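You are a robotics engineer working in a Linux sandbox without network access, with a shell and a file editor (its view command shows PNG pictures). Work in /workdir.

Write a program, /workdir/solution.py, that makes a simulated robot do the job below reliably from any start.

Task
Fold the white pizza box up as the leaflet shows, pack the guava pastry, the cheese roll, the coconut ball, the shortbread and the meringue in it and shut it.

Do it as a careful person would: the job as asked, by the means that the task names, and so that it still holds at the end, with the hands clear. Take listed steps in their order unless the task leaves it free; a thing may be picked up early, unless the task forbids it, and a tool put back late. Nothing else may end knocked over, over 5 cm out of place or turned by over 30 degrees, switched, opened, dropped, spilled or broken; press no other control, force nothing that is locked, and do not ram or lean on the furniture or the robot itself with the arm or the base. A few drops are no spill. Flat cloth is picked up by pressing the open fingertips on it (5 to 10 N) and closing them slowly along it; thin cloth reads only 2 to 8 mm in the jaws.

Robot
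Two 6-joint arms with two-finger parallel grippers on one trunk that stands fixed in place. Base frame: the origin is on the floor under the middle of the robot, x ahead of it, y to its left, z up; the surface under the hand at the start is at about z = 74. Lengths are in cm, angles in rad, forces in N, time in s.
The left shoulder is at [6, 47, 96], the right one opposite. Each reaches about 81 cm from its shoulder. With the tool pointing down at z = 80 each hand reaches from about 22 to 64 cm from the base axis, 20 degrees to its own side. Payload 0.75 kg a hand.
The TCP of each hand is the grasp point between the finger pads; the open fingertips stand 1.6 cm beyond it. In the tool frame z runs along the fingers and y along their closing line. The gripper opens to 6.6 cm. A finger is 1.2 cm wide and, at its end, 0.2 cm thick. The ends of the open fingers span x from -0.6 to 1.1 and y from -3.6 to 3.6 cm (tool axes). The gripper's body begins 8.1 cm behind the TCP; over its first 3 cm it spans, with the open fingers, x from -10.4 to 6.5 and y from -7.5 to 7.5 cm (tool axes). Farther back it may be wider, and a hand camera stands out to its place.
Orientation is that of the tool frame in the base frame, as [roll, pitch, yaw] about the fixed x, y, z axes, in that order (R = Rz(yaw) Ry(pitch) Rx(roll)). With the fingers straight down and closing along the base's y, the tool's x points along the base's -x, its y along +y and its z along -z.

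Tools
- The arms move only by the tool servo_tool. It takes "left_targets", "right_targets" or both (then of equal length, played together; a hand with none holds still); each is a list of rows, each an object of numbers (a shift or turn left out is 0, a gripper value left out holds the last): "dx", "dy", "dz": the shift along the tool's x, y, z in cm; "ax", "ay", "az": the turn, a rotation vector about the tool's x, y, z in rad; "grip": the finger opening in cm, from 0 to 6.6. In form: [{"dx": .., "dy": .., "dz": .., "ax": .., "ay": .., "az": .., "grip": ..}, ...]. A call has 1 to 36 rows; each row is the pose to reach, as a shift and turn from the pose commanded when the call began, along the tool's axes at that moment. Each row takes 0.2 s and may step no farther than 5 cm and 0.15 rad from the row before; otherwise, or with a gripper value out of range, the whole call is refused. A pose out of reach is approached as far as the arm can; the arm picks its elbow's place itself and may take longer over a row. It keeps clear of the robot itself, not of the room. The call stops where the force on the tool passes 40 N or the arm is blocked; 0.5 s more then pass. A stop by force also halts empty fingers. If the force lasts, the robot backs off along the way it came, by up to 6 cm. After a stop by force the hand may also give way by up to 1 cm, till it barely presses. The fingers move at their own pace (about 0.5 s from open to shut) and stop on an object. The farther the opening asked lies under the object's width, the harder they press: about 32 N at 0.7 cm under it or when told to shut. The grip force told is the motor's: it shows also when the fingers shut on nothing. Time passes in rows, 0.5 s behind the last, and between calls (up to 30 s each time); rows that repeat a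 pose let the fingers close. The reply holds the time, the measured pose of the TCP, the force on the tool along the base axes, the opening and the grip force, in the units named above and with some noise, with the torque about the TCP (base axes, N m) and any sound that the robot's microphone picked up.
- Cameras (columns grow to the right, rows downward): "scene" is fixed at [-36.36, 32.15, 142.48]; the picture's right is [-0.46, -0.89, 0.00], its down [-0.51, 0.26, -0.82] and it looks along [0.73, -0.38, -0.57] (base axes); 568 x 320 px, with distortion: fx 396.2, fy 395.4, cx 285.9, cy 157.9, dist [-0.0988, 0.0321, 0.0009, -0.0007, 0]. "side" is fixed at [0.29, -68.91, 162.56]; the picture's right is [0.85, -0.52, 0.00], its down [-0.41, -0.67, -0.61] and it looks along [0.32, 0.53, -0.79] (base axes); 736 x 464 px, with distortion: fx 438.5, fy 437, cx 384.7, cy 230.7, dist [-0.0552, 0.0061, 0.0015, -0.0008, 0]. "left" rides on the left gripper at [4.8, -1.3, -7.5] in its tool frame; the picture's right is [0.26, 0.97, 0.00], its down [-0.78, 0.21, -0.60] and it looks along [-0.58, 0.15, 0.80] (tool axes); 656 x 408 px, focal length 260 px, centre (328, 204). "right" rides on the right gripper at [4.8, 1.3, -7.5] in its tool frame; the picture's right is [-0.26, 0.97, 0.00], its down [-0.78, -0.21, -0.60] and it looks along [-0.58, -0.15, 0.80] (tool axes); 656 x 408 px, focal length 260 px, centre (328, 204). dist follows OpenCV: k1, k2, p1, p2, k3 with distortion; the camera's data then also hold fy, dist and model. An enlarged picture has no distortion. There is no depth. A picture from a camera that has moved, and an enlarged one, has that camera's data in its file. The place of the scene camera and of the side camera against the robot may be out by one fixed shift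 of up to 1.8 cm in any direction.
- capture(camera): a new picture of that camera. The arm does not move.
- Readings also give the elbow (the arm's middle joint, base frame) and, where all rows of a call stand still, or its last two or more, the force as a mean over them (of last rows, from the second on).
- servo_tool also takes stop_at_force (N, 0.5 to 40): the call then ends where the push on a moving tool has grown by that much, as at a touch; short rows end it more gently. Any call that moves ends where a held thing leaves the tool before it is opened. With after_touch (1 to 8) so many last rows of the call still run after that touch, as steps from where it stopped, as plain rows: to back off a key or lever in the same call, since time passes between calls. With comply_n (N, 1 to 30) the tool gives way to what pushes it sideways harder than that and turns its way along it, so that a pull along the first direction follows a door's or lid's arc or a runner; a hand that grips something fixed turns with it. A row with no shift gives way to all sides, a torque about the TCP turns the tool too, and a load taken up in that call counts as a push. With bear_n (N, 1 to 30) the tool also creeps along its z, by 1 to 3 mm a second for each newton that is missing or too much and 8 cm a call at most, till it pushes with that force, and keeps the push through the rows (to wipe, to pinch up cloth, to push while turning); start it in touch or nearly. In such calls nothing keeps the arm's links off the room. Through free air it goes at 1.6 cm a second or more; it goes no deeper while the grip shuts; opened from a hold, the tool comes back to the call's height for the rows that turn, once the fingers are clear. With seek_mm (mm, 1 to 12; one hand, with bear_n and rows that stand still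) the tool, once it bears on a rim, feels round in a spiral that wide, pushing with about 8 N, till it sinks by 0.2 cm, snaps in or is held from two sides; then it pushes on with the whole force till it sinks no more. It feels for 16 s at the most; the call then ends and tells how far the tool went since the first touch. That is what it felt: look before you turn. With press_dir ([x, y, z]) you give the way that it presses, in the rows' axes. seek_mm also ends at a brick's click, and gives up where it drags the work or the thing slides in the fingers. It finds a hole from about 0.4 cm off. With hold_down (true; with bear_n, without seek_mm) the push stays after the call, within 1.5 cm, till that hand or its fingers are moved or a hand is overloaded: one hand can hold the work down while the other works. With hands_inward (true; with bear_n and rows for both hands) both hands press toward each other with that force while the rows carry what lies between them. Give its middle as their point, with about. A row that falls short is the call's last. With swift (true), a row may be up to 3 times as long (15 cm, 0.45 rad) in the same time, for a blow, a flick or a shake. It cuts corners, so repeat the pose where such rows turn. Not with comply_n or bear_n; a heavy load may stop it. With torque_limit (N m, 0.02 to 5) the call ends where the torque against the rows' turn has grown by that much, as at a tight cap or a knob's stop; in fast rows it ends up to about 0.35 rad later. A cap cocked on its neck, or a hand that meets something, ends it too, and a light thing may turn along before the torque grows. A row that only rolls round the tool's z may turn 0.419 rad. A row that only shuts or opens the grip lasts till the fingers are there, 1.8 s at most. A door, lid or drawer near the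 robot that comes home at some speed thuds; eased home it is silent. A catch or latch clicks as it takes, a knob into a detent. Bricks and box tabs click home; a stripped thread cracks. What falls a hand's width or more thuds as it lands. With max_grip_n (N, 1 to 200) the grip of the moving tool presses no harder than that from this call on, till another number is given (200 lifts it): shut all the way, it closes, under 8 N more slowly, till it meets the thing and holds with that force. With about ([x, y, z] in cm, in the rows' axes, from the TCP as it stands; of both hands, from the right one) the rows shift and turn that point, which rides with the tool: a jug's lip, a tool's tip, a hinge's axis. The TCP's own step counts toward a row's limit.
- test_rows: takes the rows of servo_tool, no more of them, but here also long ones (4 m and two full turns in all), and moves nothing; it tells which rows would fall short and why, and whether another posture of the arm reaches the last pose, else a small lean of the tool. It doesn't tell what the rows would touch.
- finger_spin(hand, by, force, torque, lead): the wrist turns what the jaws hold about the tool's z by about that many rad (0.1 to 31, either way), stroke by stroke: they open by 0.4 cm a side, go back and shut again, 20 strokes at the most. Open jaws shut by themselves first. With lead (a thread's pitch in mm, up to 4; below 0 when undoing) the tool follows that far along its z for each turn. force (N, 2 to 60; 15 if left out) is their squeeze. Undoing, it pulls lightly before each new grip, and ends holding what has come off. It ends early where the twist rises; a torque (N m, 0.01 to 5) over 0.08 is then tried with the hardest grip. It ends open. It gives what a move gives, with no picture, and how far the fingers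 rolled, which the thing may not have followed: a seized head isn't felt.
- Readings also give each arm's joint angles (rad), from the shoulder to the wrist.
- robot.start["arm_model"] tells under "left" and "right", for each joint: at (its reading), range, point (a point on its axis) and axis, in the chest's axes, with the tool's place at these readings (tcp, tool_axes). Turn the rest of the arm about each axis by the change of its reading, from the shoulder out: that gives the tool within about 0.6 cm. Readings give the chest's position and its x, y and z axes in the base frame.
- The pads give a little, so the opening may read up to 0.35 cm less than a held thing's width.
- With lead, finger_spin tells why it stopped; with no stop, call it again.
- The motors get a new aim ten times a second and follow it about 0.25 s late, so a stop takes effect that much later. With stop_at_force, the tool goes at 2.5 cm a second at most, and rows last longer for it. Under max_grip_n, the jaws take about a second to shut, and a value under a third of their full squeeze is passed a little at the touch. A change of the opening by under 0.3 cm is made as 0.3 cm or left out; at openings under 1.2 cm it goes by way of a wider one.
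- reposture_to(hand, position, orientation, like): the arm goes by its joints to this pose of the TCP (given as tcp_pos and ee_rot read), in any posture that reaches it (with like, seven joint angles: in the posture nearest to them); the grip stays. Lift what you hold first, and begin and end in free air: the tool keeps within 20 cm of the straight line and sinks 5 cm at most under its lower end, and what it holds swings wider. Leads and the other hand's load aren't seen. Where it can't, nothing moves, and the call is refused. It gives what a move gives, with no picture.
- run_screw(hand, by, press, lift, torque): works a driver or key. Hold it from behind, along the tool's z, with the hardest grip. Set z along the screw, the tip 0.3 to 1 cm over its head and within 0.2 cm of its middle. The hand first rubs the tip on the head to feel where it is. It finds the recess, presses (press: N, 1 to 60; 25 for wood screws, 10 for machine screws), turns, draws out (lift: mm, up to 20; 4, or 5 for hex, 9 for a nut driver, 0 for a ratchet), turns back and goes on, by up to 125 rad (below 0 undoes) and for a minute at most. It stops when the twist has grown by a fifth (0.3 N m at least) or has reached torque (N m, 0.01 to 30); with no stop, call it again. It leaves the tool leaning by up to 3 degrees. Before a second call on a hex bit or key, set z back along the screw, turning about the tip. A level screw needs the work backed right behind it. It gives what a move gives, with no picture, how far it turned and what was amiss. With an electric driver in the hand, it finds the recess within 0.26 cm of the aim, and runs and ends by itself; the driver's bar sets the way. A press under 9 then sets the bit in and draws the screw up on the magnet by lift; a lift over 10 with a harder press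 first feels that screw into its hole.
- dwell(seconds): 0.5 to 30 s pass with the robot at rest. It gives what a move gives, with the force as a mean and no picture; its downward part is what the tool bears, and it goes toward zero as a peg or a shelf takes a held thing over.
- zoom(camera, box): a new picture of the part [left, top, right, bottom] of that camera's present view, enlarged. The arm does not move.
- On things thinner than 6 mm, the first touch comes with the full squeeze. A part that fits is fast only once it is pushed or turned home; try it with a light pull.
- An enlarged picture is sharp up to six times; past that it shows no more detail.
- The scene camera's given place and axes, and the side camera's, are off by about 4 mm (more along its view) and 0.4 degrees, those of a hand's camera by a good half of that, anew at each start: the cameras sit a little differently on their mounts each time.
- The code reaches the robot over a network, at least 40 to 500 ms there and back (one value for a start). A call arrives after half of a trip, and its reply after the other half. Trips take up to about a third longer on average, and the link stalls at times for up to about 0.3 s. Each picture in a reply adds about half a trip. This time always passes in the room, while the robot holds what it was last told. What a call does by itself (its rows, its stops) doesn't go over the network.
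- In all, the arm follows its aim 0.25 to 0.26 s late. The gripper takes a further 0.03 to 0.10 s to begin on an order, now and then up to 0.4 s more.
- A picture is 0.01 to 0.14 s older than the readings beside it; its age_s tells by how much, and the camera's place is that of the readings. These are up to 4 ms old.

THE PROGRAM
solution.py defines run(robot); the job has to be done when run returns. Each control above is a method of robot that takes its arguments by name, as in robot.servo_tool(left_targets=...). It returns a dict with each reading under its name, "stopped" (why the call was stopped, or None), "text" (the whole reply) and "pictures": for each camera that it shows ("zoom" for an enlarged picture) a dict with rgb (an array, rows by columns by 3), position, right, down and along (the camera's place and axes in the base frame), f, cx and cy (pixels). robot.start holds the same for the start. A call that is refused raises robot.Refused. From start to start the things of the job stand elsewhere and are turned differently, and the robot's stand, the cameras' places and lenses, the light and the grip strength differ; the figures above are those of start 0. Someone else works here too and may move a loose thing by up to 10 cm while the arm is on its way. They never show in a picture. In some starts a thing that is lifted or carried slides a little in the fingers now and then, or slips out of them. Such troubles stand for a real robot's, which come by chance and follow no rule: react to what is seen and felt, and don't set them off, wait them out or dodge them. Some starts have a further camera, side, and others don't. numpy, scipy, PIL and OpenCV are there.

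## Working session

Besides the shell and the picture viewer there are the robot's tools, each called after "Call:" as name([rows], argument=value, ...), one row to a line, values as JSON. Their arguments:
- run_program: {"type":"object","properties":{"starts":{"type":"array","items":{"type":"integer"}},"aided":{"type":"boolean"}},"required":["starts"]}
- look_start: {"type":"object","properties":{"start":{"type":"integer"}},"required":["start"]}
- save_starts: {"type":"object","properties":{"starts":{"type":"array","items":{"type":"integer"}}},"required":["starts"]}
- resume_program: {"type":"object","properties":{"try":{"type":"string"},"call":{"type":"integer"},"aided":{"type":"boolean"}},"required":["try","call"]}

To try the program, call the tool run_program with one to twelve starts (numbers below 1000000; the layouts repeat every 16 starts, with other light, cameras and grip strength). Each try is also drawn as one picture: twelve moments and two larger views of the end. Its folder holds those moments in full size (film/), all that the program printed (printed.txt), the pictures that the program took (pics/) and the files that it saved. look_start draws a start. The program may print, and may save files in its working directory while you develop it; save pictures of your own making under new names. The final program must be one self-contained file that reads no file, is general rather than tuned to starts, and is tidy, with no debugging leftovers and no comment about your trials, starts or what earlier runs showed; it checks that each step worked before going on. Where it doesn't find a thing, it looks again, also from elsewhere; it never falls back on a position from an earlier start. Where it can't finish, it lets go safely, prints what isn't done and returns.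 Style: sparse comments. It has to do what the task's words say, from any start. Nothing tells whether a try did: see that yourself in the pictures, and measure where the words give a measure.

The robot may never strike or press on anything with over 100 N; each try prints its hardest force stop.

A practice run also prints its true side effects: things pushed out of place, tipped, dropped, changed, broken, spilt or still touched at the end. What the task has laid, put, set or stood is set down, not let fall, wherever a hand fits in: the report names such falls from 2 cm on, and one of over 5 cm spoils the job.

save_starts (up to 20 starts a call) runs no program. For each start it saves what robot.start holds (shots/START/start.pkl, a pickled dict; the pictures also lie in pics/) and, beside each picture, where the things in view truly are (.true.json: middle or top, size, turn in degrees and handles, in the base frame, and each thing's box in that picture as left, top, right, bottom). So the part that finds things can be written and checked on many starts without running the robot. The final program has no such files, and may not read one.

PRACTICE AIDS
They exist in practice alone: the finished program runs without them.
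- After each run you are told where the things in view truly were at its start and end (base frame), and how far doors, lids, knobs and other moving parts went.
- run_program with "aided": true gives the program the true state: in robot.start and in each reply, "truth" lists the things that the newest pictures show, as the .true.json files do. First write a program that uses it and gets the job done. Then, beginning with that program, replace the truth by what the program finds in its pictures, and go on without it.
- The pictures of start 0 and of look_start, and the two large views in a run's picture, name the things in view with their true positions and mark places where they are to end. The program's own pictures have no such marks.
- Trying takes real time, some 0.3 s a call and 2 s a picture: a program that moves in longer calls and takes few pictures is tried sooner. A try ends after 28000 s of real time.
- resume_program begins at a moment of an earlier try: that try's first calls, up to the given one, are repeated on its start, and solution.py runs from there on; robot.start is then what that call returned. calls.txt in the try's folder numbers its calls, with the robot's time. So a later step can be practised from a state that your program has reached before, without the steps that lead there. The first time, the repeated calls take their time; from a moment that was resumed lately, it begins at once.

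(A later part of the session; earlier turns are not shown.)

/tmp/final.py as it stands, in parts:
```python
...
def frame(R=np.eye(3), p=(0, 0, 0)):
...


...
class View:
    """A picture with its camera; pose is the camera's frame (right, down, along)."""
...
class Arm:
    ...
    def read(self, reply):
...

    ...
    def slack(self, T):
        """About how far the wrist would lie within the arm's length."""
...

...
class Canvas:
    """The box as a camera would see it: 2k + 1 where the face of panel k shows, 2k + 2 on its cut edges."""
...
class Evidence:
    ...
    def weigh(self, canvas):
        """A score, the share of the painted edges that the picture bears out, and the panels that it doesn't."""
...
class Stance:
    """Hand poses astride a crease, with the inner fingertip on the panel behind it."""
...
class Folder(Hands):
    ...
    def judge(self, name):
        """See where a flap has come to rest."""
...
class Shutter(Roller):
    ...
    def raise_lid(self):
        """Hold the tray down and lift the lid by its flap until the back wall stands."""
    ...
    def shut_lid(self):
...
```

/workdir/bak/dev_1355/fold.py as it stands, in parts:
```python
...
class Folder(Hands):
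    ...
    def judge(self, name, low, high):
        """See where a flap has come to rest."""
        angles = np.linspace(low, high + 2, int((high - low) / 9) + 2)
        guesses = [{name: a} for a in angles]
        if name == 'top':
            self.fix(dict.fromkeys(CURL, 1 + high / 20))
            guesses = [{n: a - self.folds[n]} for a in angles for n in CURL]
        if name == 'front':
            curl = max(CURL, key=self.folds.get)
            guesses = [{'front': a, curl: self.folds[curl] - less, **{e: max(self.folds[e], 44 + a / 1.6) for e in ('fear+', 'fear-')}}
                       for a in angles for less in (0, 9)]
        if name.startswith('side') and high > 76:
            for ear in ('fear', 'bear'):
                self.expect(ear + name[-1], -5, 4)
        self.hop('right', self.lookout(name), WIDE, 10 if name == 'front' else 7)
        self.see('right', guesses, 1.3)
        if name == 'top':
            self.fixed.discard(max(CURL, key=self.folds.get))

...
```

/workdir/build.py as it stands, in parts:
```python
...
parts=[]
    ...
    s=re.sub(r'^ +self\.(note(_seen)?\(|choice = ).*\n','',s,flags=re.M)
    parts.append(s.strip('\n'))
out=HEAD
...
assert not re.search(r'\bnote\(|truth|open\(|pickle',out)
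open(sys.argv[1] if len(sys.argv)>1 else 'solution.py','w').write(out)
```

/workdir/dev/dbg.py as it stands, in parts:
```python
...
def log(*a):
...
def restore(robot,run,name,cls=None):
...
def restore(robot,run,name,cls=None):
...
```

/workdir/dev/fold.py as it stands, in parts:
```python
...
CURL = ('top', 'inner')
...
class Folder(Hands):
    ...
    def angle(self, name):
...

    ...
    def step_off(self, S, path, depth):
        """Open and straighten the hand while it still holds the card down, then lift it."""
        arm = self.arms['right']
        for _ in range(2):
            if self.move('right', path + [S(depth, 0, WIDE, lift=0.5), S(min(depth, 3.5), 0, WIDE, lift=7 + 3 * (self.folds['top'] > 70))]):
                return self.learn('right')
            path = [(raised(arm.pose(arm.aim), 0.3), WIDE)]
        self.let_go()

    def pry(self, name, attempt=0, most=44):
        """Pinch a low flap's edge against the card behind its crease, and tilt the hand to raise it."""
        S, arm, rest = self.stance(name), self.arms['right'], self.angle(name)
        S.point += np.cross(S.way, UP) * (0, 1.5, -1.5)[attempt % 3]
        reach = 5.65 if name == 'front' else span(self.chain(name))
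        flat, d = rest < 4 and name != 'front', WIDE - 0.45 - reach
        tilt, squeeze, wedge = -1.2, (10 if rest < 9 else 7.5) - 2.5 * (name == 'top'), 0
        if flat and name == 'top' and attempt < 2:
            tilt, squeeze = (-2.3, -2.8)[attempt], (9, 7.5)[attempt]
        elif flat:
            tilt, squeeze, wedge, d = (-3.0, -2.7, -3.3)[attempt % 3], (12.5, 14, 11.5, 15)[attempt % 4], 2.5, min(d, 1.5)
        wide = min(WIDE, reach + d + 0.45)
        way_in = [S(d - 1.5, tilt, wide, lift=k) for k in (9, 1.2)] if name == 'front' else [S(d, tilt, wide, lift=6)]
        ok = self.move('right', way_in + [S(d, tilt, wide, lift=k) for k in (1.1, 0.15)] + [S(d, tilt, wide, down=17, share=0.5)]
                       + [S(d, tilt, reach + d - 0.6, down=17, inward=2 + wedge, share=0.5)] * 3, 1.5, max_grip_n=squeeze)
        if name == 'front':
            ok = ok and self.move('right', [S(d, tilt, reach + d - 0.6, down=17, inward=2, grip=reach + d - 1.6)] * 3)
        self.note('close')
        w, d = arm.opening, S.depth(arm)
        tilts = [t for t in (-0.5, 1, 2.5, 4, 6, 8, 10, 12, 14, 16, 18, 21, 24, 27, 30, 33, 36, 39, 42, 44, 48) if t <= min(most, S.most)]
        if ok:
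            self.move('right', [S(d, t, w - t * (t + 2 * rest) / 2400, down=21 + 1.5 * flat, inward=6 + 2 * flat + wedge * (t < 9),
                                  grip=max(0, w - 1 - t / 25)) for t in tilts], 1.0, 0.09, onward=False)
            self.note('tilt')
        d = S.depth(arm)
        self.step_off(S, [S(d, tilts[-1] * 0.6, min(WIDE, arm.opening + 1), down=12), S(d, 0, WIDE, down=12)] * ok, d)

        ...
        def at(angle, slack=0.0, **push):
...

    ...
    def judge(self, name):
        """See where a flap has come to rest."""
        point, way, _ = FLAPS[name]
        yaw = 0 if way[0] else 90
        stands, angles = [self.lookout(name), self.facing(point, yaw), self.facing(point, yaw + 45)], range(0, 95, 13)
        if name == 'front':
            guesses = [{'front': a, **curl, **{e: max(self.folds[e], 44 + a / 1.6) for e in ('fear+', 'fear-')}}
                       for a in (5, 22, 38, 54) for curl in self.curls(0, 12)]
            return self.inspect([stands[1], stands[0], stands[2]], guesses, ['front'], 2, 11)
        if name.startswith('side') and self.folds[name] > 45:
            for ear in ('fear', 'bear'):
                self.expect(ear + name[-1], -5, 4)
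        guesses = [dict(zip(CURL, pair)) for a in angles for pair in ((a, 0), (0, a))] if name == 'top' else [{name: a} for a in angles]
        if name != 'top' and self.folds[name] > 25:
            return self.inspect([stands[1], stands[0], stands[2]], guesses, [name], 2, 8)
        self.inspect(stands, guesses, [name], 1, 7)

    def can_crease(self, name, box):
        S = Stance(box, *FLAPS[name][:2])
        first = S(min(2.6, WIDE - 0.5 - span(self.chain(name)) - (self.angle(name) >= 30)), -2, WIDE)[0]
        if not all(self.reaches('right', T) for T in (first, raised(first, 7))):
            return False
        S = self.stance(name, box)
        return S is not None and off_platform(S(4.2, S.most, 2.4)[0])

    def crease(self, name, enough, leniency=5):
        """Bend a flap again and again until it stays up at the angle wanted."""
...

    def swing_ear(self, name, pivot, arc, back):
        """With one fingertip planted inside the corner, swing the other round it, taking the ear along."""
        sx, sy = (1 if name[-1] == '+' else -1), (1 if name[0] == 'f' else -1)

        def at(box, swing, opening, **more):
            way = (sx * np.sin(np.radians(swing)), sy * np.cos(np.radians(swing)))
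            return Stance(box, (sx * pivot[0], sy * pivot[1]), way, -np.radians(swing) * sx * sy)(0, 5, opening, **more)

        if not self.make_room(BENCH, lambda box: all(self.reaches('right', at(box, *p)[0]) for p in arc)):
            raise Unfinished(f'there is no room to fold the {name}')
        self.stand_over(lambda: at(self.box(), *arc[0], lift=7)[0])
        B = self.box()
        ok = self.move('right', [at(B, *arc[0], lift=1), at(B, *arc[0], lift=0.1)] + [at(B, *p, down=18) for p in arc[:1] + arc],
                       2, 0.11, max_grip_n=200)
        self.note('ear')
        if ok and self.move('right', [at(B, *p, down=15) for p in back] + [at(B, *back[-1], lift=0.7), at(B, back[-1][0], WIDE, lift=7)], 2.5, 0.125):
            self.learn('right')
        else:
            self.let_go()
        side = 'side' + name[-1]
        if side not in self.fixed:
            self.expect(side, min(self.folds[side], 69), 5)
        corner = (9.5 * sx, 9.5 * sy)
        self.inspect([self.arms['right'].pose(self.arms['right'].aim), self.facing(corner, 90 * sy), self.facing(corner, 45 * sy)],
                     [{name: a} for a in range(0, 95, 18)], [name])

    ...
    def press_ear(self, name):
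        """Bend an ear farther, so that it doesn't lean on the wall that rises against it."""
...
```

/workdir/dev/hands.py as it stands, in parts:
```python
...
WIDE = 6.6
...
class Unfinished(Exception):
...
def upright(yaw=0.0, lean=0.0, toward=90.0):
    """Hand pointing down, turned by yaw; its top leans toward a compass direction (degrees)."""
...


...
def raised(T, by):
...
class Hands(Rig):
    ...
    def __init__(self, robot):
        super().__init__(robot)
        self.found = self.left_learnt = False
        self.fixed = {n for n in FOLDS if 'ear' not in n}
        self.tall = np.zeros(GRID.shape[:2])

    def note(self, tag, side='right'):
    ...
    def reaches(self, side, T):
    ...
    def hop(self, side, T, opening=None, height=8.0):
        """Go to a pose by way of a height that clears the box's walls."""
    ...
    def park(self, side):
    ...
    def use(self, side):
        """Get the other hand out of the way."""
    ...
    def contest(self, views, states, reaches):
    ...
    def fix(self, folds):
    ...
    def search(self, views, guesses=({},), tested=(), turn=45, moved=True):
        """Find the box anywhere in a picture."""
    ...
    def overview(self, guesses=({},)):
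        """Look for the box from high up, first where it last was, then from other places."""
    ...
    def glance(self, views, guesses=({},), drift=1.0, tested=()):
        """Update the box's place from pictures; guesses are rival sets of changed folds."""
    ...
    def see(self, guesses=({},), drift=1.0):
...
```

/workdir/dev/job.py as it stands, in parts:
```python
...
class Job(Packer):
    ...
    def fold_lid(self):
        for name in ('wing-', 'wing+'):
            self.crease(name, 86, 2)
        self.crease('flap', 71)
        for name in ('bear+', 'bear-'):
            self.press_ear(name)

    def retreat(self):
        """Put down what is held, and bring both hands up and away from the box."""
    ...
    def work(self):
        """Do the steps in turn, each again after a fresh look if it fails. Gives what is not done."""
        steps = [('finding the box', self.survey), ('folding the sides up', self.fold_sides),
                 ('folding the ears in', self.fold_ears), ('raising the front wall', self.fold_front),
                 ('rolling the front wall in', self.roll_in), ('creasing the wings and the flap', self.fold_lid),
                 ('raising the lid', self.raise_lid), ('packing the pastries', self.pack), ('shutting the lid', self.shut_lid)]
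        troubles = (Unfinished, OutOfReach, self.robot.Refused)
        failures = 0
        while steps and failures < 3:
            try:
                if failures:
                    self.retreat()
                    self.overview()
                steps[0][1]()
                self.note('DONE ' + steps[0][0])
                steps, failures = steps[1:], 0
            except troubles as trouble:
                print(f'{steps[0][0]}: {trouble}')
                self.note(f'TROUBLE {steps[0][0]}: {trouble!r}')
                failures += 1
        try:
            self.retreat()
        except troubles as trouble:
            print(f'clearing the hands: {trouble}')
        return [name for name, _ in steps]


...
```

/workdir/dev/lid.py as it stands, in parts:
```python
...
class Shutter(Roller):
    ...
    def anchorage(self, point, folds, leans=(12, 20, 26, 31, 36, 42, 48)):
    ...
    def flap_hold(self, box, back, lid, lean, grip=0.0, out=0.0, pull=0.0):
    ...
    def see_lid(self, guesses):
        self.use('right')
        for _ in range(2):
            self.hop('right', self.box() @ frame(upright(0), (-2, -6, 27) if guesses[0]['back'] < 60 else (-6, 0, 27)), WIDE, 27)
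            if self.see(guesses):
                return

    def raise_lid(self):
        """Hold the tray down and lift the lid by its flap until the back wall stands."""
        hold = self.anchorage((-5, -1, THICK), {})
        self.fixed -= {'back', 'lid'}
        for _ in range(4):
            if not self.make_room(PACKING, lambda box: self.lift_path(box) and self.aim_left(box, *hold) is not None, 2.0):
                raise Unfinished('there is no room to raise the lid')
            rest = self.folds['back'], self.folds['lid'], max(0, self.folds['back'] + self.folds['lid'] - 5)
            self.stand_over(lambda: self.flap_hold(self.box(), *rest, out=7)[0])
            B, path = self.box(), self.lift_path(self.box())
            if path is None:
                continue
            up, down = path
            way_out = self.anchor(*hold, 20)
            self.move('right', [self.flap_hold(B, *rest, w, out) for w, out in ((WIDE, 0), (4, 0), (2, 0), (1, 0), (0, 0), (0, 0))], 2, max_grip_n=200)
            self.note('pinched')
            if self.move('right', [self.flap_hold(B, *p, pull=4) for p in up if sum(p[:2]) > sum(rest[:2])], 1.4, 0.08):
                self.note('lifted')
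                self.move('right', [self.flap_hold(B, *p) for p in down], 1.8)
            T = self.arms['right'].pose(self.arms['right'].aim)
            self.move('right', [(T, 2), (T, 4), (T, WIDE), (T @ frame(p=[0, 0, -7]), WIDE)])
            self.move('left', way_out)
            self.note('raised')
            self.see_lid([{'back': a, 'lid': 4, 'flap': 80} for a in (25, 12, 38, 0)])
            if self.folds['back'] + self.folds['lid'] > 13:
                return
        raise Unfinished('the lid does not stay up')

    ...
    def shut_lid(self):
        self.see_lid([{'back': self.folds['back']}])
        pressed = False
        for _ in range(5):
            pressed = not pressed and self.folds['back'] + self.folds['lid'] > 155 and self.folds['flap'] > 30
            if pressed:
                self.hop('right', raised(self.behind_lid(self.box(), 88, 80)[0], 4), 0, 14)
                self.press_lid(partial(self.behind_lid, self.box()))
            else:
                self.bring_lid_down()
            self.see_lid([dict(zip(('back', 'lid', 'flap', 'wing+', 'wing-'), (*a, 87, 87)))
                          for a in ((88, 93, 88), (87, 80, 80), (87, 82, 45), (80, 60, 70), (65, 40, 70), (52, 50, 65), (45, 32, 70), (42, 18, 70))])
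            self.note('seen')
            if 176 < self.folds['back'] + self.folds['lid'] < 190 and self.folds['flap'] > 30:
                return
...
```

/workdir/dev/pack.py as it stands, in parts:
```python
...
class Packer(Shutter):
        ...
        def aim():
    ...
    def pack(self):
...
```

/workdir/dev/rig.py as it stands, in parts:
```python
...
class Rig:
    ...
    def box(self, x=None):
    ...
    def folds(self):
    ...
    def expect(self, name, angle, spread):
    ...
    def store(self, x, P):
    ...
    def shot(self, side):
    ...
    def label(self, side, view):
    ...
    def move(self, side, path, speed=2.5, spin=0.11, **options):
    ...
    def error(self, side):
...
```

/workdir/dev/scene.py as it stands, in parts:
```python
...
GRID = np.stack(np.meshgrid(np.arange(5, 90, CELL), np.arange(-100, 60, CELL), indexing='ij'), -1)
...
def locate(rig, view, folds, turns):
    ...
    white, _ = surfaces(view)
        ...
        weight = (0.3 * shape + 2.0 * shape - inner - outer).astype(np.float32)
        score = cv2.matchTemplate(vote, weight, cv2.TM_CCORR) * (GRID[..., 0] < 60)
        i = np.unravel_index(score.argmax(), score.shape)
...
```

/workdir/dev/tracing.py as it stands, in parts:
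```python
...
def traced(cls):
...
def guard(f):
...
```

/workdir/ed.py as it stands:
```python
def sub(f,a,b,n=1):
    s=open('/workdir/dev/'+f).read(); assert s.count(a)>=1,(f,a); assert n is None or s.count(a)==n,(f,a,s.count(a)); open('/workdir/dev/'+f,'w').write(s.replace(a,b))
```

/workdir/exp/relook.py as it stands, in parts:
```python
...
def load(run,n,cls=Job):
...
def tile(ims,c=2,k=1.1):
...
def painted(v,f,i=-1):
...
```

```bash
cd /workdir && cat > /tmp/curl.py <<'E'
import re,glob
for d in sorted(glob.glob('/workdir/runs/063_*')+glob.glob('/workdir/runs/058_*')):
    t=open(d+'/log.txt').read()
    if 'DONE folding the ears in' not in t: continue
    t=t.split('DONE folding the ears in')[1].split('DONE raising the front')[0]
    out=[]
    for l in t.split('\n'):
        if l.startswith('   ok') and ' top=' in l and ' inner=' in l and 'front=' not in l:
            m=re.search(r' top=(\S+).* inner=(\S+)',l); s=re.search(r' s(0\.\d+|1\.00)',l)[1]
            out.append(f'{m[1]}/{m[2]}({s[2:]})')
        elif l.startswith(('flatten','sweep')): out.append(l[0].upper())
    print(d[-11:],' '.join(out))
E
python3 /tmp/curl.py
```

```text
058_start64 14/1(98) 27/1(89) 59!53/-5!1(87) S 75!71/-3!2(69) F 80/-0(75)
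058_start65 21!17/-4!-0(97) 28/1(93) 51/-1(88) S 71!65/-6!1(74) F 80/-0(76)
058_start67 4!14/12!-0(94) 26/-0(95) 48!44/-3!1(91) S 72!67/-5!1(78) F 71!75/5!2(71) 71!75/5!2(93)
058_start68 15/2(93) 27/2(94) 53/-0(89) S 74!69/-4!1(76) F 78/-1(78)
058_start70 20!15/-5!-0(98) 27/0(96) 53/-0(86) S 73!68/-5!1(75) F 72!76/6!2(73) 72!76/6!2(84)
058_start72 22!17/-3!0(98) 25/-1(98) 59!54/-5!1(88) S 71!74/5!2(78) 70!74/5!2(91)
058_start73 15/2(98) 29/2(95) S 75!71/-4!1(79) F 87!80/-7!2(78) 87!80/-7!2(92)
058_start74 12/-0(95) 27/-0(97) 50/-1(92) S 73!67/-5!2(74) F 79/-0(71)
058_start75 14/1(97) 27/1(92) 51/-1(91) S 72!66/-5!1(81) F 71!76/5!2(87) 71!76/6!2(94)
058_start76 15/2(97) 33!29/-4!-0(96) 50/-2(88) S 73!68/-5!2(73) F 77/-2!2(76)
058_start77 19!14/-5!-0(96) 27/2(97) 49/-2(89) S 72!66/-6!1(81) F 78/-1(79)
058_start79 1/0(99) 13/0(99) 25/-1(98) 52/-0(93) S 73!69/-4!1(79) F 78/-1(84)
63_start100 14/1(95) 26/0(97) 37/-1(92) S 72!66/-5!1(83) F 72!75/5!2(85) 72!75/5!2(95)
63_start101 16/1(97) 26/-0(94) 51/-1(91) S 73!68/-5!2(80) F 77/-3!2(81) 78!74/-2!2(90)
63_start102 14/1(99) 27/2(98) 48/-2!1(89) S 75!70/-5!1(79) F 72!76/5!2(80) 72!76/5!2(93)
63_start103 16/2(97) 29/3(97) S 70!65/-5!1(84) F 77/-1(83)
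63_start108 14/2(93) 17!22/3!-2(92) 36!33/-1(91) S 73!69/-5!1(83) F 73!78/6!2(82) 73!78/6!2(90)
63_start109 14/1(97) 27/1(96) 50/-1(91) S 70!65/-5!1(87) F 77/-0(85)
63_start110 13/0(95) 25/0(96) 47!44/-2!1(92) S 73!69/-4!1(83) F 72!77/6!2(89) 72!77/6!2(98)
63_start111 -0/-0(95) 1!4/1(97) 12/0(95) 26/1(92) 50/-0(89) S 74!70/-4!1(79) F 0!81/91!2(71) -3!81/88!2(81)
063_start96 20!17/-4!-0(94) 28/2(94) 58!53/-4!1(88) S 73!68/-5!2(76) F 5!80/83!2(84)
063_start97 13/1(94) 27/1(91) 56!50/-6!1(93) S 74!70/-4!2(82) F 79/-0(84)
063_start98 16/2(98) 28/2(97) S 74!69/-5!1(81) F 77/-2!2(82)
063_start99 17/2(94) 29/2(93) S 75!69/-5!1(80) F 72!76/6!2(82) 72!76/6!2(92)
```

```bash
cd /workdir && cat > /tmp/sl.py <<'E'
import sys; sys.path[:0]=['/workdir/dev']
from tracing import *
from job import *
import glob,re
for d in sorted(glob.glob('/workdir/runs/063_*')):
    t=open(d+'/log.txt').read(); out=[]
    for step,name,nxt in (('DONE folding the ears in','top','DONE raising the front'),):
        u=t.split(step)[1].split(nxt)[0]
        n=int(re.search(r'close +#(\d+)',u)[1])
        g=Job.__new__(Job); g.__dict__.update(pickle.load(open(f'{d}/ck_{n}.pkl','rb'))[1]); g.store(g.x,g.P)
        S=Stance(g.box(),*FLAPS[name][:2]); a=g.arms['right']
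        out.append((name,g.x[BOX][:2].round(1),round(a.slack(S(1,-2,WIDE)[0]),1),round(a.slack(S(1,-2,WIDE,lift=7)[0]),1),np.round(a.aim[2],2)))
    print(d[-11:],out)
E
python3 /tmp/sl.py
```

```text
63_start100 [('top', array([ 42.9, -28.8]), np.float64(10.0), np.float64(9.5), np.float64(1.3))]
63_start101 [('top', array([ 40.5, -29.6]), np.float64(12.5), np.float64(12.0), np.float64(1.45))]
63_start102 [('top', array([ 42.7, -28.2]), np.float64(9.9), np.float64(9.5), np.float64(1.3))]
63_start103 [('top', array([ 42.9, -28.7]), np.float64(10.3), np.float64(9.8), np.float64(1.32))]
63_start108 [('top', array([ 40. , -25.8]), np.float64(14.3), np.float64(13.8), np.float64(1.55))]
63_start109 [('top', array([ 37.5, -34.2]), np.float64(17.5), np.float64(16.9), np.float64(1.71))]
63_start110 [('top', array([ 43.6, -28.2]), np.float64(9.5), np.float64(9.1), np.float64(1.27))]
63_start111 [('top', array([ 41.9, -19.1]), np.float64(3.5), np.float64(3.1), np.float64(0.78))]
063_start96 [('top', array([ 40.9, -28.3]), np.float64(11.2), np.float64(10.8), np.float64(1.37))]
063_start97 [('top', array([ 41.2, -28.3]), np.float64(10.9), np.float64(10.4), np.float64(1.36))]
063_start98 [('top', array([ 37.4, -32.6]), np.float64(16.8), np.float64(16.3), np.float64(1.68))]
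063_start99 [('top', array([ 38.9, -27.4]), np.float64(11.1), np.float64(10.7), np.float64(1.38))]
```

```bash
cd /workdir && cat > /tmp/e2.py <<'E'
import sys; sys.path[:0]=['/workdir']
from ed import sub
sub('fold.py','''        S.point += np.cross(S.way, UP) * (0, 1.5, -1.5)[attempt % 3]
''','''        aside = np.cross(S.way, UP) * (0, 1.5, -1.5)[attempt % 3]
        if arm.slack(frame(p=aside) @ S(1, -3, WIDE, lift=6)[0]) > 3:
            S.point += aside
''')
sub('fold.py','''        if not all(self.reaches('right', T) for T in (first, raised(first, 7))):
            return False
''','''        if not all(self.reaches('right', T) for T in (first, raised(first, 7))) or name == 'top' and self.arms['right'].slack(first) < 5:
            return False
''')
sub('fold.py','''        guesses = [dict(zip(CURL, pair)) for a in angles for pair in ((a, 0), (0, a))] if name == 'top' else [{name: a} for a in angles]
''','''        guesses = [{name: a} for a in angles]
        if name == 'top':
            bent = CURL if self.angle(name) < 45 else [max(CURL, key=self.folds.get)]
            guesses = [{**dict.fromkeys(CURL, 0), n: a} for a in angles for n in bent]
''')
sub('fold.py','''    def swing_ear(self, name, pivot, arc, back):
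''','''    def swing_ear(self, name, pivot, arc, back, down=18):
''')
sub('fold.py',"[at(B, *p, down=18) for p in arc[:1] + arc]","[at(B, *p, down=down) for p in arc[:1] + arc]")
sub('fold.py',"[at(B, *p, down=15) for p in back]","[at(B, *p, down=down - 3) for p in back]")
sub('fold.py','''        for _ in range(2):
            if self.folds[name] < (73 if name[0] == 'f' else 82):
                self.swing_ear(name, (4.6, 7.0), arc, arc[-2:1:-1] + tuple((35, w) for w in np.arange(3.9, 5.8, 0.25)))
''','''        back = arc[-2:1:-1] + tuple((35, w) for w in np.arange(3.9, 5.8, 0.25))
        for pivot, down in (((4.6, 7.0), 18), ((4.3, 6.9), 12), ((4.1, 6.6), 9)):
            if self.folds[name] < (73 if name[0] == 'f' else 82):
                self.swing_ear(name, pivot, arc, back, down)
        if name[0] == 'b' and self.folds[name] < 75:
            raise Unfinished(f'the {name} does not stay in')
''')
sub('job.py','''        self.crease('flap', 71)
        for name in ('bear+', 'bear-'):
            self.press_ear(name)
''','''        self.crease('flap', 71)
''')
sub('job.py','''        troubles = (Unfinished, OutOfReach, self.robot.Refused)
''','')
sub('job.py','except troubles as trouble','except Exception as trouble',2)
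sub('lid.py','''        self.use('right')
        for _ in range(2):
            self.hop('right', self.box() @ frame(upright(0), (-2, -6, 27) if guesses[0]['back'] < 60 else (-6, 0, 27)), WIDE, 27)
            if self.see(guesses):
                return
''','''        """Look from above and from the front, as one picture hardly tells the back wall's fold from the lid's."""
        self.park('left')
        for _ in range(2):
            self.hop('right', self.box() @ frame(upright(0), (-2, -6, 27) if guesses[0]['back'] < 60 else (-6, 0, 27)), WIDE, 27)
            if self.glance([self.shot('right'), self.shot('left')], guesses):
                return
            self.overview(guesses)
''')
sub('lid.py','''        hold = self.anchorage((-5, -1, THICK), {})
        self.fixed -= {'back', 'lid'}
        for _ in range(4):
            if not''','''        hold = self.anchorage((-5, -1, THICK), {})
        for _ in range(4):
            for name in ('bear+', 'bear-'):
                self.press_ear(name)
            if not''')
sub('lid.py','''            if self.move('right', [self.flap_hold(B, *p, pull=4) for p in up if sum(p[:2]) > sum(rest[:2])], 1.4, 0.08):
                self.note('lifted')
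                self.move''','''            lifted = self.move('right', [self.flap_hold(B, *p, pull=4) for p in up if sum(p[:2]) > sum(rest[:2])], 1.4, 0.08)
            rose = lifted and self.error('right')[2] > -0.8
            self.note('lifted')
            if lifted:
                self.move''')
sub('lid.py','''            self.see_lid([{'back': a, 'lid': 4, 'flap': 80} for a in (25, 12, 38, 0)])
            if self.folds['back'] + self.folds['lid'] > 13:
                return
''','''            self.fixed -= {'back', 'lid'}
            if rose:
                self.expect('lid', max(3, rest[1]), 0.5)
            self.see_lid([{'back': a, 'flap': 75} | ({} if rose else {'lid': b}) for a, b in ((25, 3), (12, 12), (38, 3), (0, 3), (0, 34))])
            if self.folds['back'] > 15 and (rose or self.folds['lid'] < 15):
                return self.fix({n: self.folds[n] for n in ('back', 'lid')})
''')
sub('lid.py','''        self.see_lid([{'back': self.folds['back']}])
        pressed = False
''','''        self.see_lid([{'back': self.folds['back']}])
        self.fixed -= {'back', 'lid'}
        pressed = False
''')
E
python3 /tmp/e2.py && sed -n '/def see_lid/,/def behind_lid/p' dev/lid.py
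```

```text
    def see_lid(self, guesses):
        """Look from above and from the front, as one picture hardly tells the back wall's fold from the lid's."""
        self.park('left')
        for _ in range(2):
            self.hop('right', self.box() @ frame(upright(0), (-2, -6, 27) if guesses[0]['back'] < 60 else (-6, 0, 27)), WIDE, 27)
            if self.glance([self.shot('right'), self.shot('left')], guesses):
                return
            self.overview(guesses)

    def raise_lid(self):
        """Hold the tray down and lift the lid by its flap until the back wall stands."""
        hold = self.anchorage((-5, -1, THICK), {})
        for _ in range(4):
            for name in ('bear+', 'bear-'):
                self.press_ear(name)
            if not self.make_room(PACKING, lambda box: self.lift_path(box) and self.aim_left(box, *hold) is not None, 2.0):
                raise Unfinished('there is no room to raise the lid')
            rest = self.folds['back'], self.folds['lid'], max(0, self.folds['back'] + self.folds['lid'] - 5)
            self.stand_over(lambda: self.flap_hold(self.box(), *rest, out=7)[0])
            B, path = self.box(), self.lift_path(self.box())
            if path is None:
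                continue
            up, down = path
            way_out = self.anchor(*hold, 20)
            self.move('right', [self.flap_hold(B, *rest, w, out) for w, out in ((WIDE, 0), (4, 0), (2, 0), (1, 0), (0, 0), (0, 0))], 2, max_grip_n=200)
            self.note('pinched')
            lifted = self.move('right', [self.flap_hold(B, *p, pull=4) for p in up if sum(p[:2]) > sum(rest[:2])], 1.4, 0.08)
            rose = lifted and self.error('right')[2] > -0.8
            self.note('lifted')
            if lifted:
                self.move('right', [self.flap_hold(B, *p) for p in down], 1.8)
            T = self.arms['right'].pose(self.arms['right'].aim)
            self.move('right', [(T, 2), (T, 4), (T, WIDE), (T @ frame(p=[0, 0, -7]), WIDE)])
            self.move('left', way_out)
            self.note('raised')
            self.fixed -= {'back', 'lid'}
            if rose:
                self.expect('lid', max(3, rest[1]), 0.5)
            self.see_lid([{'back': a, 'flap': 75} | ({} if rose else {'lid': b}) for a, b in ((25, 3), (12, 12), (38, 3), (0, 3), (0, 34))])
            if self.folds['back'] > 15 and (rose or self.folds['lid'] < 15):
                return self.fix({n: self.folds[n] for n in ('back', 'lid')})
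        raise Unfinished('the lid does not stay up')

    def behind_lid(self, box, back, lid, force=0.0):
```

```bash
cd /workdir && cat > /tmp/e3.py <<'E'
import sys; sys.path[:0]=['/workdir']
from ed import sub
sub('scene.py',"cv2.TM_CCORR) * (GRID[..., 0] < 60)","cv2.TM_CCORR) * (GRID[..., 0] < 60) * (rig.room > 4)")
sub('hands.py',"        self.tall = np.zeros(GRID.shape[:2])\n","        self.tall, self.room = np.zeros(GRID.shape[:2]), np.full(GRID.shape[:2], np.inf)\n")
E
python3 /tmp/e3.py && cat > solution.py <<'E'
import sys; sys.path[:0]=['/workdir/dev','/workdir/exp']
from tracing import *
from job import *
class J(Job):
    n=0
    def tuck_flap(s,push,tip,lever):
        s.n+=1
        if s.n==1:
            s.move('left', [(frame(p=2 * s.box()[:3, 1] + UP) @ tip, 0)], 1.0); return False
        return super().tuck_flap(push,tip,lever)
def test(g):
    g.found=True
    g.judge('flap')
    g.raise_lid(); g.note('DONE raise')
    g.pack(); g.note('DONE pack')
    g.shut_lid(); g.note('DONE shut')
    g.retreat()
def run(robot):
    g=restore(robot,'063_start109','347',traced(J))
    guard(lambda: test(g))
E
```

```text
(no output)
```

Call:
resume_program(try="063_start109", call=347, aided=true)

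```text
start 109: the program ran to its end; ended at 1299 s after 174 calls; force stops 0; side effects: none; picture: runs/069_start109/film.png
truly, at the start (base frame, cm): white pizza box middle [28.2, -24.5, 74.1], turned -172.0 degrees; guava pastry middle [46.9, 13.3, 75.4], turned 109.0 degrees; white pizza box inside top [28.3, -24.7, 74.3], turned -172.0 degrees; cheese roll middle [43.9, 21.2, 75.5], turned 109.0 degrees; coconut ball middle [38.5, 11.0, 75.8], turned 104.0 degrees; shortbread middle [33.4, 18.4, 75.3], turned 104.0 degrees; meringue middle [30.1, 8.8, 75.9], turned 106.0 degrees; baking sheet middle [37.4, 15.1, 74.4], turned 105.0 degrees; white pizza box left side middle [41.7, -22.5, 74.1], turned to 0.0 degrees (shut 90.0, open 0.0); white pizza box left front ear middle [39.9, -10.4, 74.1], turned to -0.0 degrees (shut 90.0, open 0.0); white pizza box left back ear middle [43.4, -34.4, 74.1], turned to 0.0 degrees (shut 90.0, open 0.0); white pizza box front wall middle [26.5, -12.6, 74.1], turned to -0.0 degrees (shut 90.0, open 0.0); leaflet middle [62.2, -31.3, 87.3], turned -84.0 degrees; white pizza box wall top middle [26.1, -9.9, 74.1], turned to -0.0 degrees (shut 90.0, open 0.0); white pizza box back wall middle [30.0, -36.5, 74.1], turned to -0.0 degrees (shut 90.0, open 0.0); white pizza box inner wall middle [25.7, -7.2, 74.1], turned to 0.0 degrees (shut 90.0, open 0.0)
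truly, at the end (base frame, cm): white pizza box middle [32.7, -10.5, 74.1], turned 177.0 degrees; guava pastry middle [32.5, -14.2, 75.3], turned 102.0 degrees; white pizza box inside top [32.7, -10.7, 74.3], turned 177.0 degrees; cheese roll middle [26.1, -6.4, 75.4], turned 87.0 degrees; coconut ball middle [26.1, -13.9, 75.7], turned 107.0 degrees; shortbread middle [32.6, -7.9, 75.2], turned 102.0 degrees; meringue middle [39.1, -7.9, 75.8], turned 83.0 degrees; baking sheet middle [37.4, 15.1, 74.4], turned 105.0 degrees; white pizza box wall top middle [33.1, -1.2, 79.0], turned to 88.4 degrees (shut 90.0, open 0.0); white pizza box front wall middle [33.1, -0.9, 76.6], turned to 89.4 degrees (shut 90.0, open 0.0); white pizza box inner wall middle [33.1, -1.6, 76.6], turned to 90.7 degrees (shut 90.0, open 0.0); white pizza box lid flap middle [33.1, -2.0, 76.3], turned to 86.0 degrees (shut 90.0, open 0.0); white pizza box back wall middle [32.2, -20.3, 76.6], turned to 88.2 degrees (shut 90.0, open 0.0); white pizza box left front ear middle [41.3, -1.6, 76.6], turned to 89.6 degrees (shut 90.0, open 0.0); white pizza box left back ear middle [40.7, -20.2, 76.6], turned to 90.3 degrees (shut 90.0, open 0.0); leaflet middle [62.8, -31.2, 87.3], turned -84.0 degrees
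truly, parts that move: white pizza box left side turns from 90 (shut) to 0 (open) degrees: 0 at the start, 0 to 141.8 on the way, 89.5 at the end; white pizza box left front ear turns from 90 (shut) to 0 (open) degrees: -0 at the start, -15.2 to 142 on the way, 89.6 at the end; white pizza box left back ear turns from 90 (shut) to 0 (open) degrees: 0 at the start, -15.1 to 170.5 on the way, 90.3 at the end; white pizza box front wall turns from 90 (shut) to 0 (open) degrees: -0 at the start, -0.2 to 92.2 on the way, 89.4 at the end; white pizza box wall top turns from 90 (shut) to 0 (open) degrees: -0 at the start, -0 to 151.9 on the way, 88.4 at the end; white pizza box back wall turns from 90 (shut) to 0 (open) degrees: -0 at the start, -0.9 to 90.5 on the way, 88.2 at the end; white pizza box inner wall turns from 90 (shut) to 0 (open) degrees: 0 at the start, -0.2 to 106.7 on the way, 90.7 at the end; white pizza box lid turns from 90 (shut) to 0 (open) degrees: 0 at the start, -0.8 to 94.1 on the way, 93.8 at the end
```

```bash
cd /workdir; python3 lg.py 069_start109 347 600 back,lid,flap,bear over,wings,lowered,behind,tucked,spot,plan,down,carried | cut -c1-165
```

```text
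 ok r #351 n578 s0.92 u5 at(38.5 -33.7 -3.7) off(0.1 0.4 1.3) flap=76
 ok r #353 n117 s0.90 u2 at(38.6 -33.7 -3.5) off(0.2 0.4 1.5)
ear #354 r (4.7 -7.5 0.2) (8.7 -5.4 0.6) e(0.1 -0.5 -0.1) F(-7 -1 22) w4.52/0 box(38.6 -35.0 -4.0) bear+=170
 ok r #357 n103 s0.91 u0 at(39.1 -34.1 -3.7) off(0.1 0.4 1.3) bear+=87
 ok r #359 n209 s0.89 u2 at(39.0 -33.9 -3.9) off(0 0.6 1.1) bear-=62
ear #360 r (-4.3 -7.4 0.2) (-8.3 -5.2 0.6) e(0.3 -0.4 -0.1) F(8 -3 8) w4.52/0 box(39.0 -35.3 -6.0) bear-=172 bear+=90
 ok r #363 n211 s0.87 u1 at(38.7 -34.2 -4.7) off(0.1 0.6 1.3) bear-=90
 ok r #365 n62 s0.99 u0 at(38.8 -34.2 -4.8) off(0.2 0.6 1.2)
dragged #367 r (3.2 2.6 5.8) (3.2 -4.0 6.0) e(0.2 -0.7 -0.9) F(-0 -0 -4) w6.57/0 box(32.9 -10.9 -2.0) bear+=90
 NO r #368 n52 s0.56 u1 at(32.7 -9.3 -1.2) off(-0.2 1.6 0.8)
 ok r #368 n50 s0.90 u2 at(32.7 -10.2 -1.2) off(-0.2 0.7 0.8)
 ok r #370 n89 s0.96 u0 at(32.6 -10.4 -1.2) off(-0.3 0.5 0.8) flap=74
anchor (-90, 12, 90) #373 l (-4.6 -0.9 0.4) e(0.4 0.1 -0.1) F(6 -12 23) w00/26 box(32.9 -10.9 -2.0) flap=74 bear+=90
pinched #374 r (5.2 -32.7 1.7) (5.2 -32.9 1.7) e(0.2 0 0.1) F(2 2 4) w0.20/33 box(32.9 -10.9 -2.0) flap=89 bear+=90
lifted #375 r (5.1 -8.5 24.2) (5.1 -8.7 24.3) e(0.1 -0.4 0) F(-4 -11 -3) w0.18/33 box(32.8 -11.0 -2.0) flap=43 back=82 lid=11 bear+=90
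raised #378 r (4.6 -21.8 14.9) (4.6 -26.5 19.5) e(-0.4 0 0.1) F(0 -1 -4) w6.59/0 box(32.7 -10.8 -3.0) flap=74
 ok l #382 n820 s0.91 u2 at(32.5 -10.3 -2.3) off(-0.2 0.5 0.7) back=24 flap=76
DONE raise #382 r (-2.3 -3.2 26.8) (-2.1 -9.7 26.9) e(-0.4 -0.3 -0.2) F(4 5 2) w6.59/0 box(32.7 -10.8 -3.0) back=26 bear+=90 flap=74
 ok l #385 n347 s0.83 u1 at(32.5 -10.1 -2.2) off(-0.2 0.7 0.8)
taken #396 l (9.3 33.8 0.9) (10.4 31.3 0.8) e(0.1 0.2 0) F(2 -0 2) w2.65/1 box(32.7 -10.8 -3.0) flap=74
 ok l #399 n134 s0.71 u3 at(32.5 -10.2 -2.0) off(-0.2 0.6 1.0)
 ok l #405 n198 s0.83 u0 at(32.5 -10.2 -2.2) off(-0.2 0.6 0.8)
taken #412 l (1.8 30.1 1.0) (-2.6 27.4 0.9) e(0.1 -0.2 0) F(-2 4 0) w5.10/4 box(32.7 -10.8 -3.0) flap=74
 ok l #415 n196 s0.71 u1 at(32.5 -10.3 -2.4) off(-0.2 0.5 0.6)
 ok l #421 n286 s0.79 u0 at(32.5 -10.3 -2.4) off(-0.2 0.5 0.6)
taken #428 l (15.2 24.7 1.1) (11.3 23.2 1.1) e(0 0 0) F(-1 1 2) w4.16/2 box(32.7 -10.8 -3.0) flap=74
 ok l #431 n153 s0.84 u0 at(32.6 -10.3 -2.4) off(-0.1 0.5 0.6)
 ok l #437 n268 s0.82 u2 at(32.6 -10.2 -2.5) off(-0.1 0.6 0.5) bear-=87
taken #445 r (-4.2 21.3 0.6) (-2.6 17.6 0.6) e(0.2 0.2 -0.3) F(-1 1 0) w4.00/4 box(32.7 -10.8 -3.0) bear-=90 bear+=90
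 ok r #448 n68 s0.86 u0 at(32.6 -10.3 -2.4) off(-0.1 0.5 0.6)
 ok r #454 n161 s0.91 u0 at(32.6 -10.3 -2.4) off(-0.1 0.5 0.6)
taken #462 l (6.3 21.0 1.0) (2.7 22.1 1.0) e(0 0 0) F(-5 4 1) w3.71/4 box(32.7 -10.8 -3.0) flap=74
 ok l #465 n124 s0.70 u0 at(32.5 -10.2 -2.1) off(-0.2 0.6 0.9) flap=87
 ok l #471 n201 s0.71 u3 at(32.4 -10.2 -2.0) off(-0.3 0.6 1.0) flap=85!74
 ok r #474 n334 s0.92 u1 at(32.4 -10.3 -1.8) off(-0.3 0.5 1.2)
DONE pack #474 r (-5.2 -1.0 18.5) (0.3 -4.7 18.5) e(-0.1 0.2 -0.3) F(-3 -6 -1) w6.60/0 box(32.7 -10.8 -3.0) bear-=90 back=26 bear+=90
 ok l #478 n839 s0.90 u2 at(32.6 -10.3 -2.4) off(-0.1 0.5 0.6) back=24 flap=76 bear-=87!90
 ok l #480 n463 s0.72 u1 at(32.5 -10.2 -2.1) off(-0.2 0.6 0.9) bear-=87!90
anchor (-90, 43, 90) #482 l (-0.5 9.2 5.4) e(0) F(-1 2 18) w00/26 box(32.7 -10.8 -3.0) bear-=90 bear+=90
 ok l #497 n924 s0.84 u4 at(32.5 -10.1 -2.1) off(-0.2 0.5 0.9) back=46 lid=33 flap=66!74
seen #497 r (-6.2 3.1 26.1) (-6.2 -3.5 26.2) e(-0.2 0 -0.8) F(-3 -7 -3) w6.60/0 box(32.7 -10.6 -3.0) flap=74 lid=32 bear-=90
 ok l #499 n437 s0.68 u2 at(32.4 -10.2 -1.5) off(-0.3 0.4 1.5) flap=79!74
anchor (-90, 43, 90) #501 l (-0.3 9.1 5.5) e(0.2 0 0.1) F(-1 1 19) w00/23 box(32.7 -10.6 -3.0) flap=74
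pressed #513 r (0.6 -4.6 4.8) (0.5 -10.5 3.6) e(0.5 -0.6 -0.2) F(-1 -4 13) w5.95/2 box(32.7 -10.5 -3.0) back=88 lid=94 bear+=90 bear-=90 flap=86
shut #515 r (-0.2 -11.9 22.9) (-0.3 -18.3 21.5) e(-0.2 -0.1 -0.4) F(-1 0 -4) w6.60/0 box(32.7 -10.5 -3.0) flap=86 lid=94
 ok l #519 n535 s0.75 u1 at(32.4 -9.9 -1.9) off(-0.3 0.6 1.1) back=86 lid=95 flap=68!86 bear-=100!90
seen #519 r (-6.0 2.6 26.6) (-5.9 -3.9 26.7) e(0.1 -0.3 -0.4) F(-2 -7 -4) w6.60/0 box(32.7 -10.5 -3.0) lid=94 bear-=90 back=88 flap=86
DONE shut #519 r (-6.0 2.6 26.6) (-5.9 -3.9 26.7) e(0.1 -0.3 -0.4) F(-2 -7 -4) w6.60/0 box(32.7 -10.5 -3.0) lid=94 bear-=90 back=88 flap=86
end 00:20:25 744 cpu 34
```

```bash
cd /workdir && cat > exp/two.py <<'E'
import sys; sys.path[:0]=['/workdir/exp']
from relook import *
def load_two(run,n):
    g,v,L=load(run,n); K=L['K']; views=[]
    for jpg,q in L['more']:
        import json,glob
        st=json.load(open(sorted(glob.glob(f'/workdir/runs/{run}/pics/*right*.json'))[-1]))
        w=View(dict(rgb=cv2.imdecode(jpg,1),f=st['f'],cx=st['cx'],cy=st['cy'],right=[1,0,0],down=[0,1,0],along=[0,0,1],position=[0,0,0]))
        g.arms['right'].q=q; g.arms['right'].opening=6.6; views.append(g.label('right',w))
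    return g,views+[v],L
if __name__=='__main__':
    ims=[]
    for n in (497,519):
        g,views,L=load_two('069_start109',n)
        for st in L['guesses']:
            f=g.fit(views,*st,(24,16,10,6,4,3)); print(n,{k:round(f['folds'][k]) for k in ('back','lid','flap')},round(f['score']),[round(v.evidence.weigh(Canvas(v).add(p,f['folds']))[1],2) for v,p in zip(views,f['poses'])])
        f=g.contest(views,L['guesses'],(24,16,10,6,4,3))
        ims+=[painted(v,f,i) for i,v in enumerate(views)]
    tile(ims)
E
python3 exp/two.py
```

```text
497 {'back': 90, 'lid': 89, 'flap': 88} 566 [np.float64(0.74), np.float64(0.71)]
497 {'back': 91, 'lid': 80, 'flap': 84} -33 [np.float64(0.53), np.float64(0.61)]
497 {'back': 91, 'lid': 77, 'flap': 43} -498 [np.float64(0.54), np.float64(0.74)]
497 {'back': 80, 'lid': 60, 'flap': 70} -726 [np.float64(0.41), np.float64(0.54)]
497 {'back': 60, 'lid': 46, 'flap': 70} 1112 [np.float64(0.65), np.float64(0.68)]
497 {'back': 47, 'lid': 57, 'flap': 67} 1604 [np.float64(0.71), np.float64(0.71)]
497 {'back': 46, 'lid': 33, 'flap': 66} 2725 [np.float64(0.87), np.float64(0.77)]
497 {'back': 47, 'lid': 32, 'flap': 64} 2688 [np.float64(0.89), np.float64(0.75)]
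519 {'back': 86, 'lid': 95, 'flap': 88} 902 [np.float64(0.87), np.float64(0.61)]
519 {'back': 95, 'lid': 77, 'flap': 72} 778 [np.float64(0.89), np.float64(0.78)]
519 {'back': 95, 'lid': 74, 'flap': 44} 356 [np.float64(0.71), np.float64(0.86)]
519 {'back': 83, 'lid': 53, 'flap': 79} -1073 [np.float64(0.59), np.float64(0.29)]
519 {'back': 65, 'lid': 39, 'flap': 69} -2036 [np.float64(0.47), np.float64(0.25)]
519 {'back': 54, 'lid': 49, 'flap': 66} -2408 [np.float64(0.39), np.float64(0.31)]
519 {'back': 43, 'lid': 35, 'flap': 73} -3469 [np.float64(0.34), np.float64(0.39)]
519 {'back': 40, 'lid': 17, 'flap': 70} -3693 [np.float64(0.41), np.float64(0.42)]
```

View /workdir/v.png

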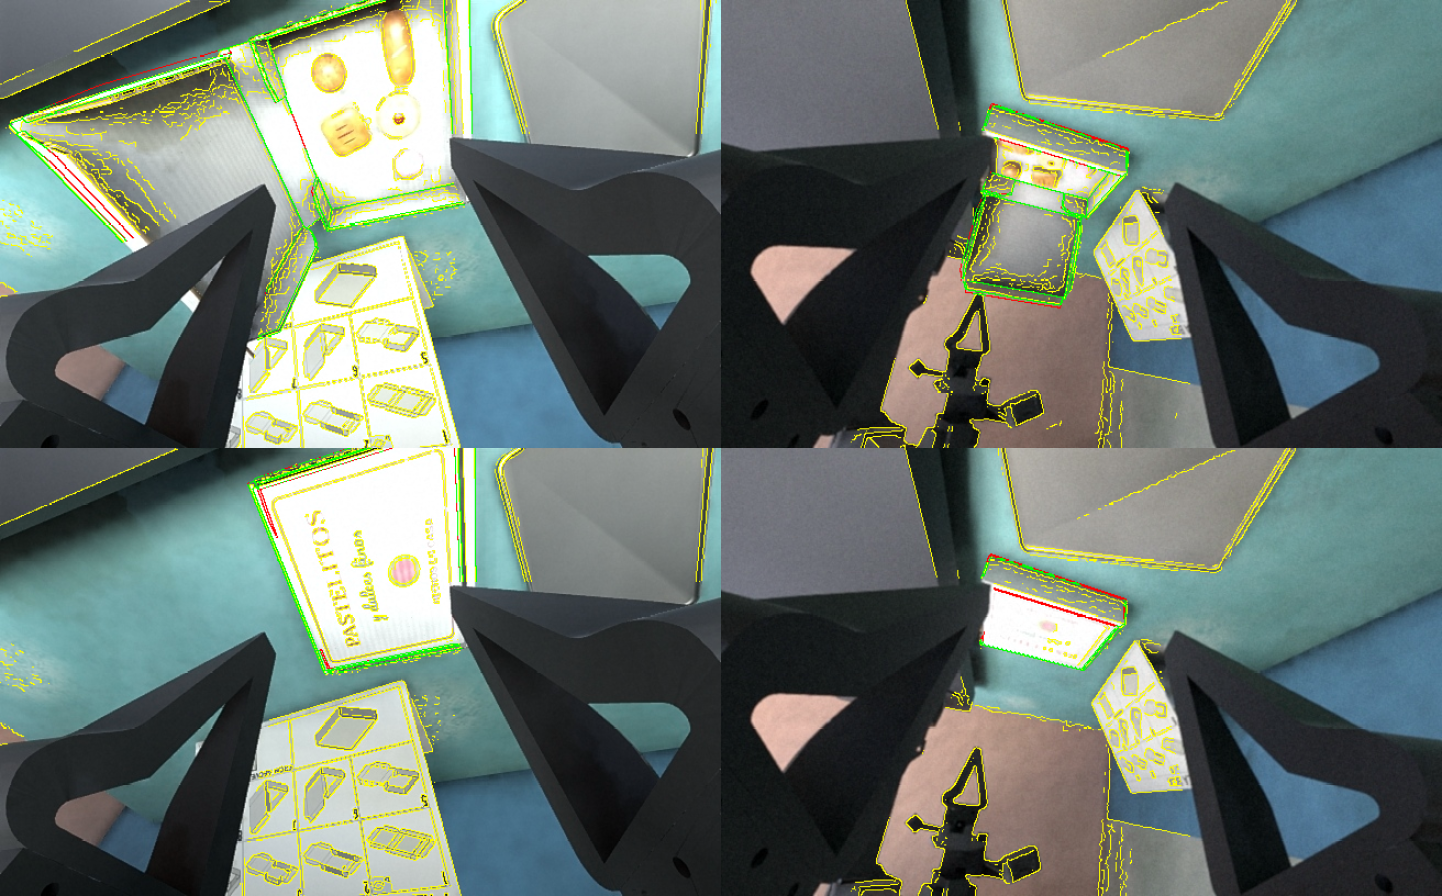

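```bash
cd /workdir && ls runs/069_start109 | grep -vE "^(ck|look)_" ; sed -n '360,364p' runs/069_start109/calls.txt | cut -c1-400; python3 build.py /tmp/final.py && grep -n "#" /tmp/final.py | cut -c1-160; awk 'length>150' /tmp/final.py | wc -l; python3 -m pyflakes /tmp/final.py 2>&1 | head
```

```text
calls.txt
film
film.png
log.txt
pics
printed.txt
solution.py
360 961.3 s servo_tool
361 967.5 s servo_tool
362 968.5 s servo_tool
363 968.6 s capture
364 971.5 s servo_tool
unused [] attrs {'CORNER', 'force'} lines 2299
834:# name: (width, length, corner radius, (height, inset) of its outlines, colour)
1262:# name: (middle of the stroke on the crease, way out, panels that rise together)
1930:# The jaws pass their force limit by a few newtons at the touch, which the soft pastries barely bear.
4
python3.13: No module named pyflakes
```

```bash
cd /workdir && python3 - <<'E'
s=open('build.py').read()
s=s.replace("""    parts.append(""","""    s=re.sub(r'^ +self\\.force = .*\\n','',s,flags=re.M)
    parts.append(""")
s=s.replace("open(sys.argv[1]","""import symtable,builtins
def globs(t):
    for y in t.get_symbols():
        if y.is_global() and y.is_referenced(): yield y.get_name()
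    for c in t.get_children(): yield from globs(c)
top=symtable.symtable(out,'s','exec'); have={y.get_name() for y in top.get_symbols() if y.is_assigned() or y.is_imported() or y.is_namespace()}
assert not (set(globs(top))-have-set(dir(builtins))),set(globs(top))-have-set(dir(builtins))
open(sys.argv[1]""")
open('build.py','w').write(s)
E
python3 build.py && python3 -c "import solution" && cp solution.py bak/final_0030.py && cp -r dev bak/dev_0030 && awk 'length>150' solution.py && grep -n "time\.\|\.force\b" solution.py; sed -n '/def overview/,/def glance/p' solution.py
```

```text
unused [] attrs {'CORNER'} lines 2298
        if ok and self.move('right', [at(B, *p, down=down - 3) for p in back] + [at(B, *back[-1], lift=0.7), at(B, back[-1][0], WIDE, lift=7)], 2.5, 0.125):
        self.move('right', [at(total, down=6) for total in np.arange(start.sum() + 10, 241, 5)] + [S(3.1, 0, 3.25, lift=0.3, down=k) for k in (6, 0)], 0.6)
            self.move('right', [self.flap_hold(B, *rest, w, out) for w, out in ((WIDE, 0), (4, 0), (2, 0), (1, 0), (0, 0), (0, 0))], 2, max_grip_n=200)
                        if reliefs[1].clears(np.vstack([hand_points(grasp(relay, yaw, lean), WIDE), pastry_body(name, (*relay, np.radians(yaw - 90)))]))]
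    def overview(self, guesses=({},)):
        """Look for the box from high up, first where it last was, then from other places."""
        if self.arms['left'].pose()[1, 3] < 12 and self.arms['left'].opening > 6:
            self.park('left')
        last = np.clip(self.x[BOX][:2] - [8, 3], [26, -42], [34, -10])
        self.loosen(2, 0.05)
        for x, y, yaw in ((*last, 0), (36, -18, 0), (30, -28, 0), (32, -42, 0), (38, -30, 90), (26, -10, 0)):
            self.hop('right', frame(upright(yaw), (x, y, TABLE + 29)), WIDE, 29)
            views = [self.shot('right')]
            if self.search(views, guesses) or self.found and self.fit_among(self.nearby(2) + self.nearby(5), views, guesses, (), 80):
                self.found = True
                return
        raise Unfinished('the box is not to be seen')

    def glance(self, views, guesses=({},), drift=1.0, tested=()):
```

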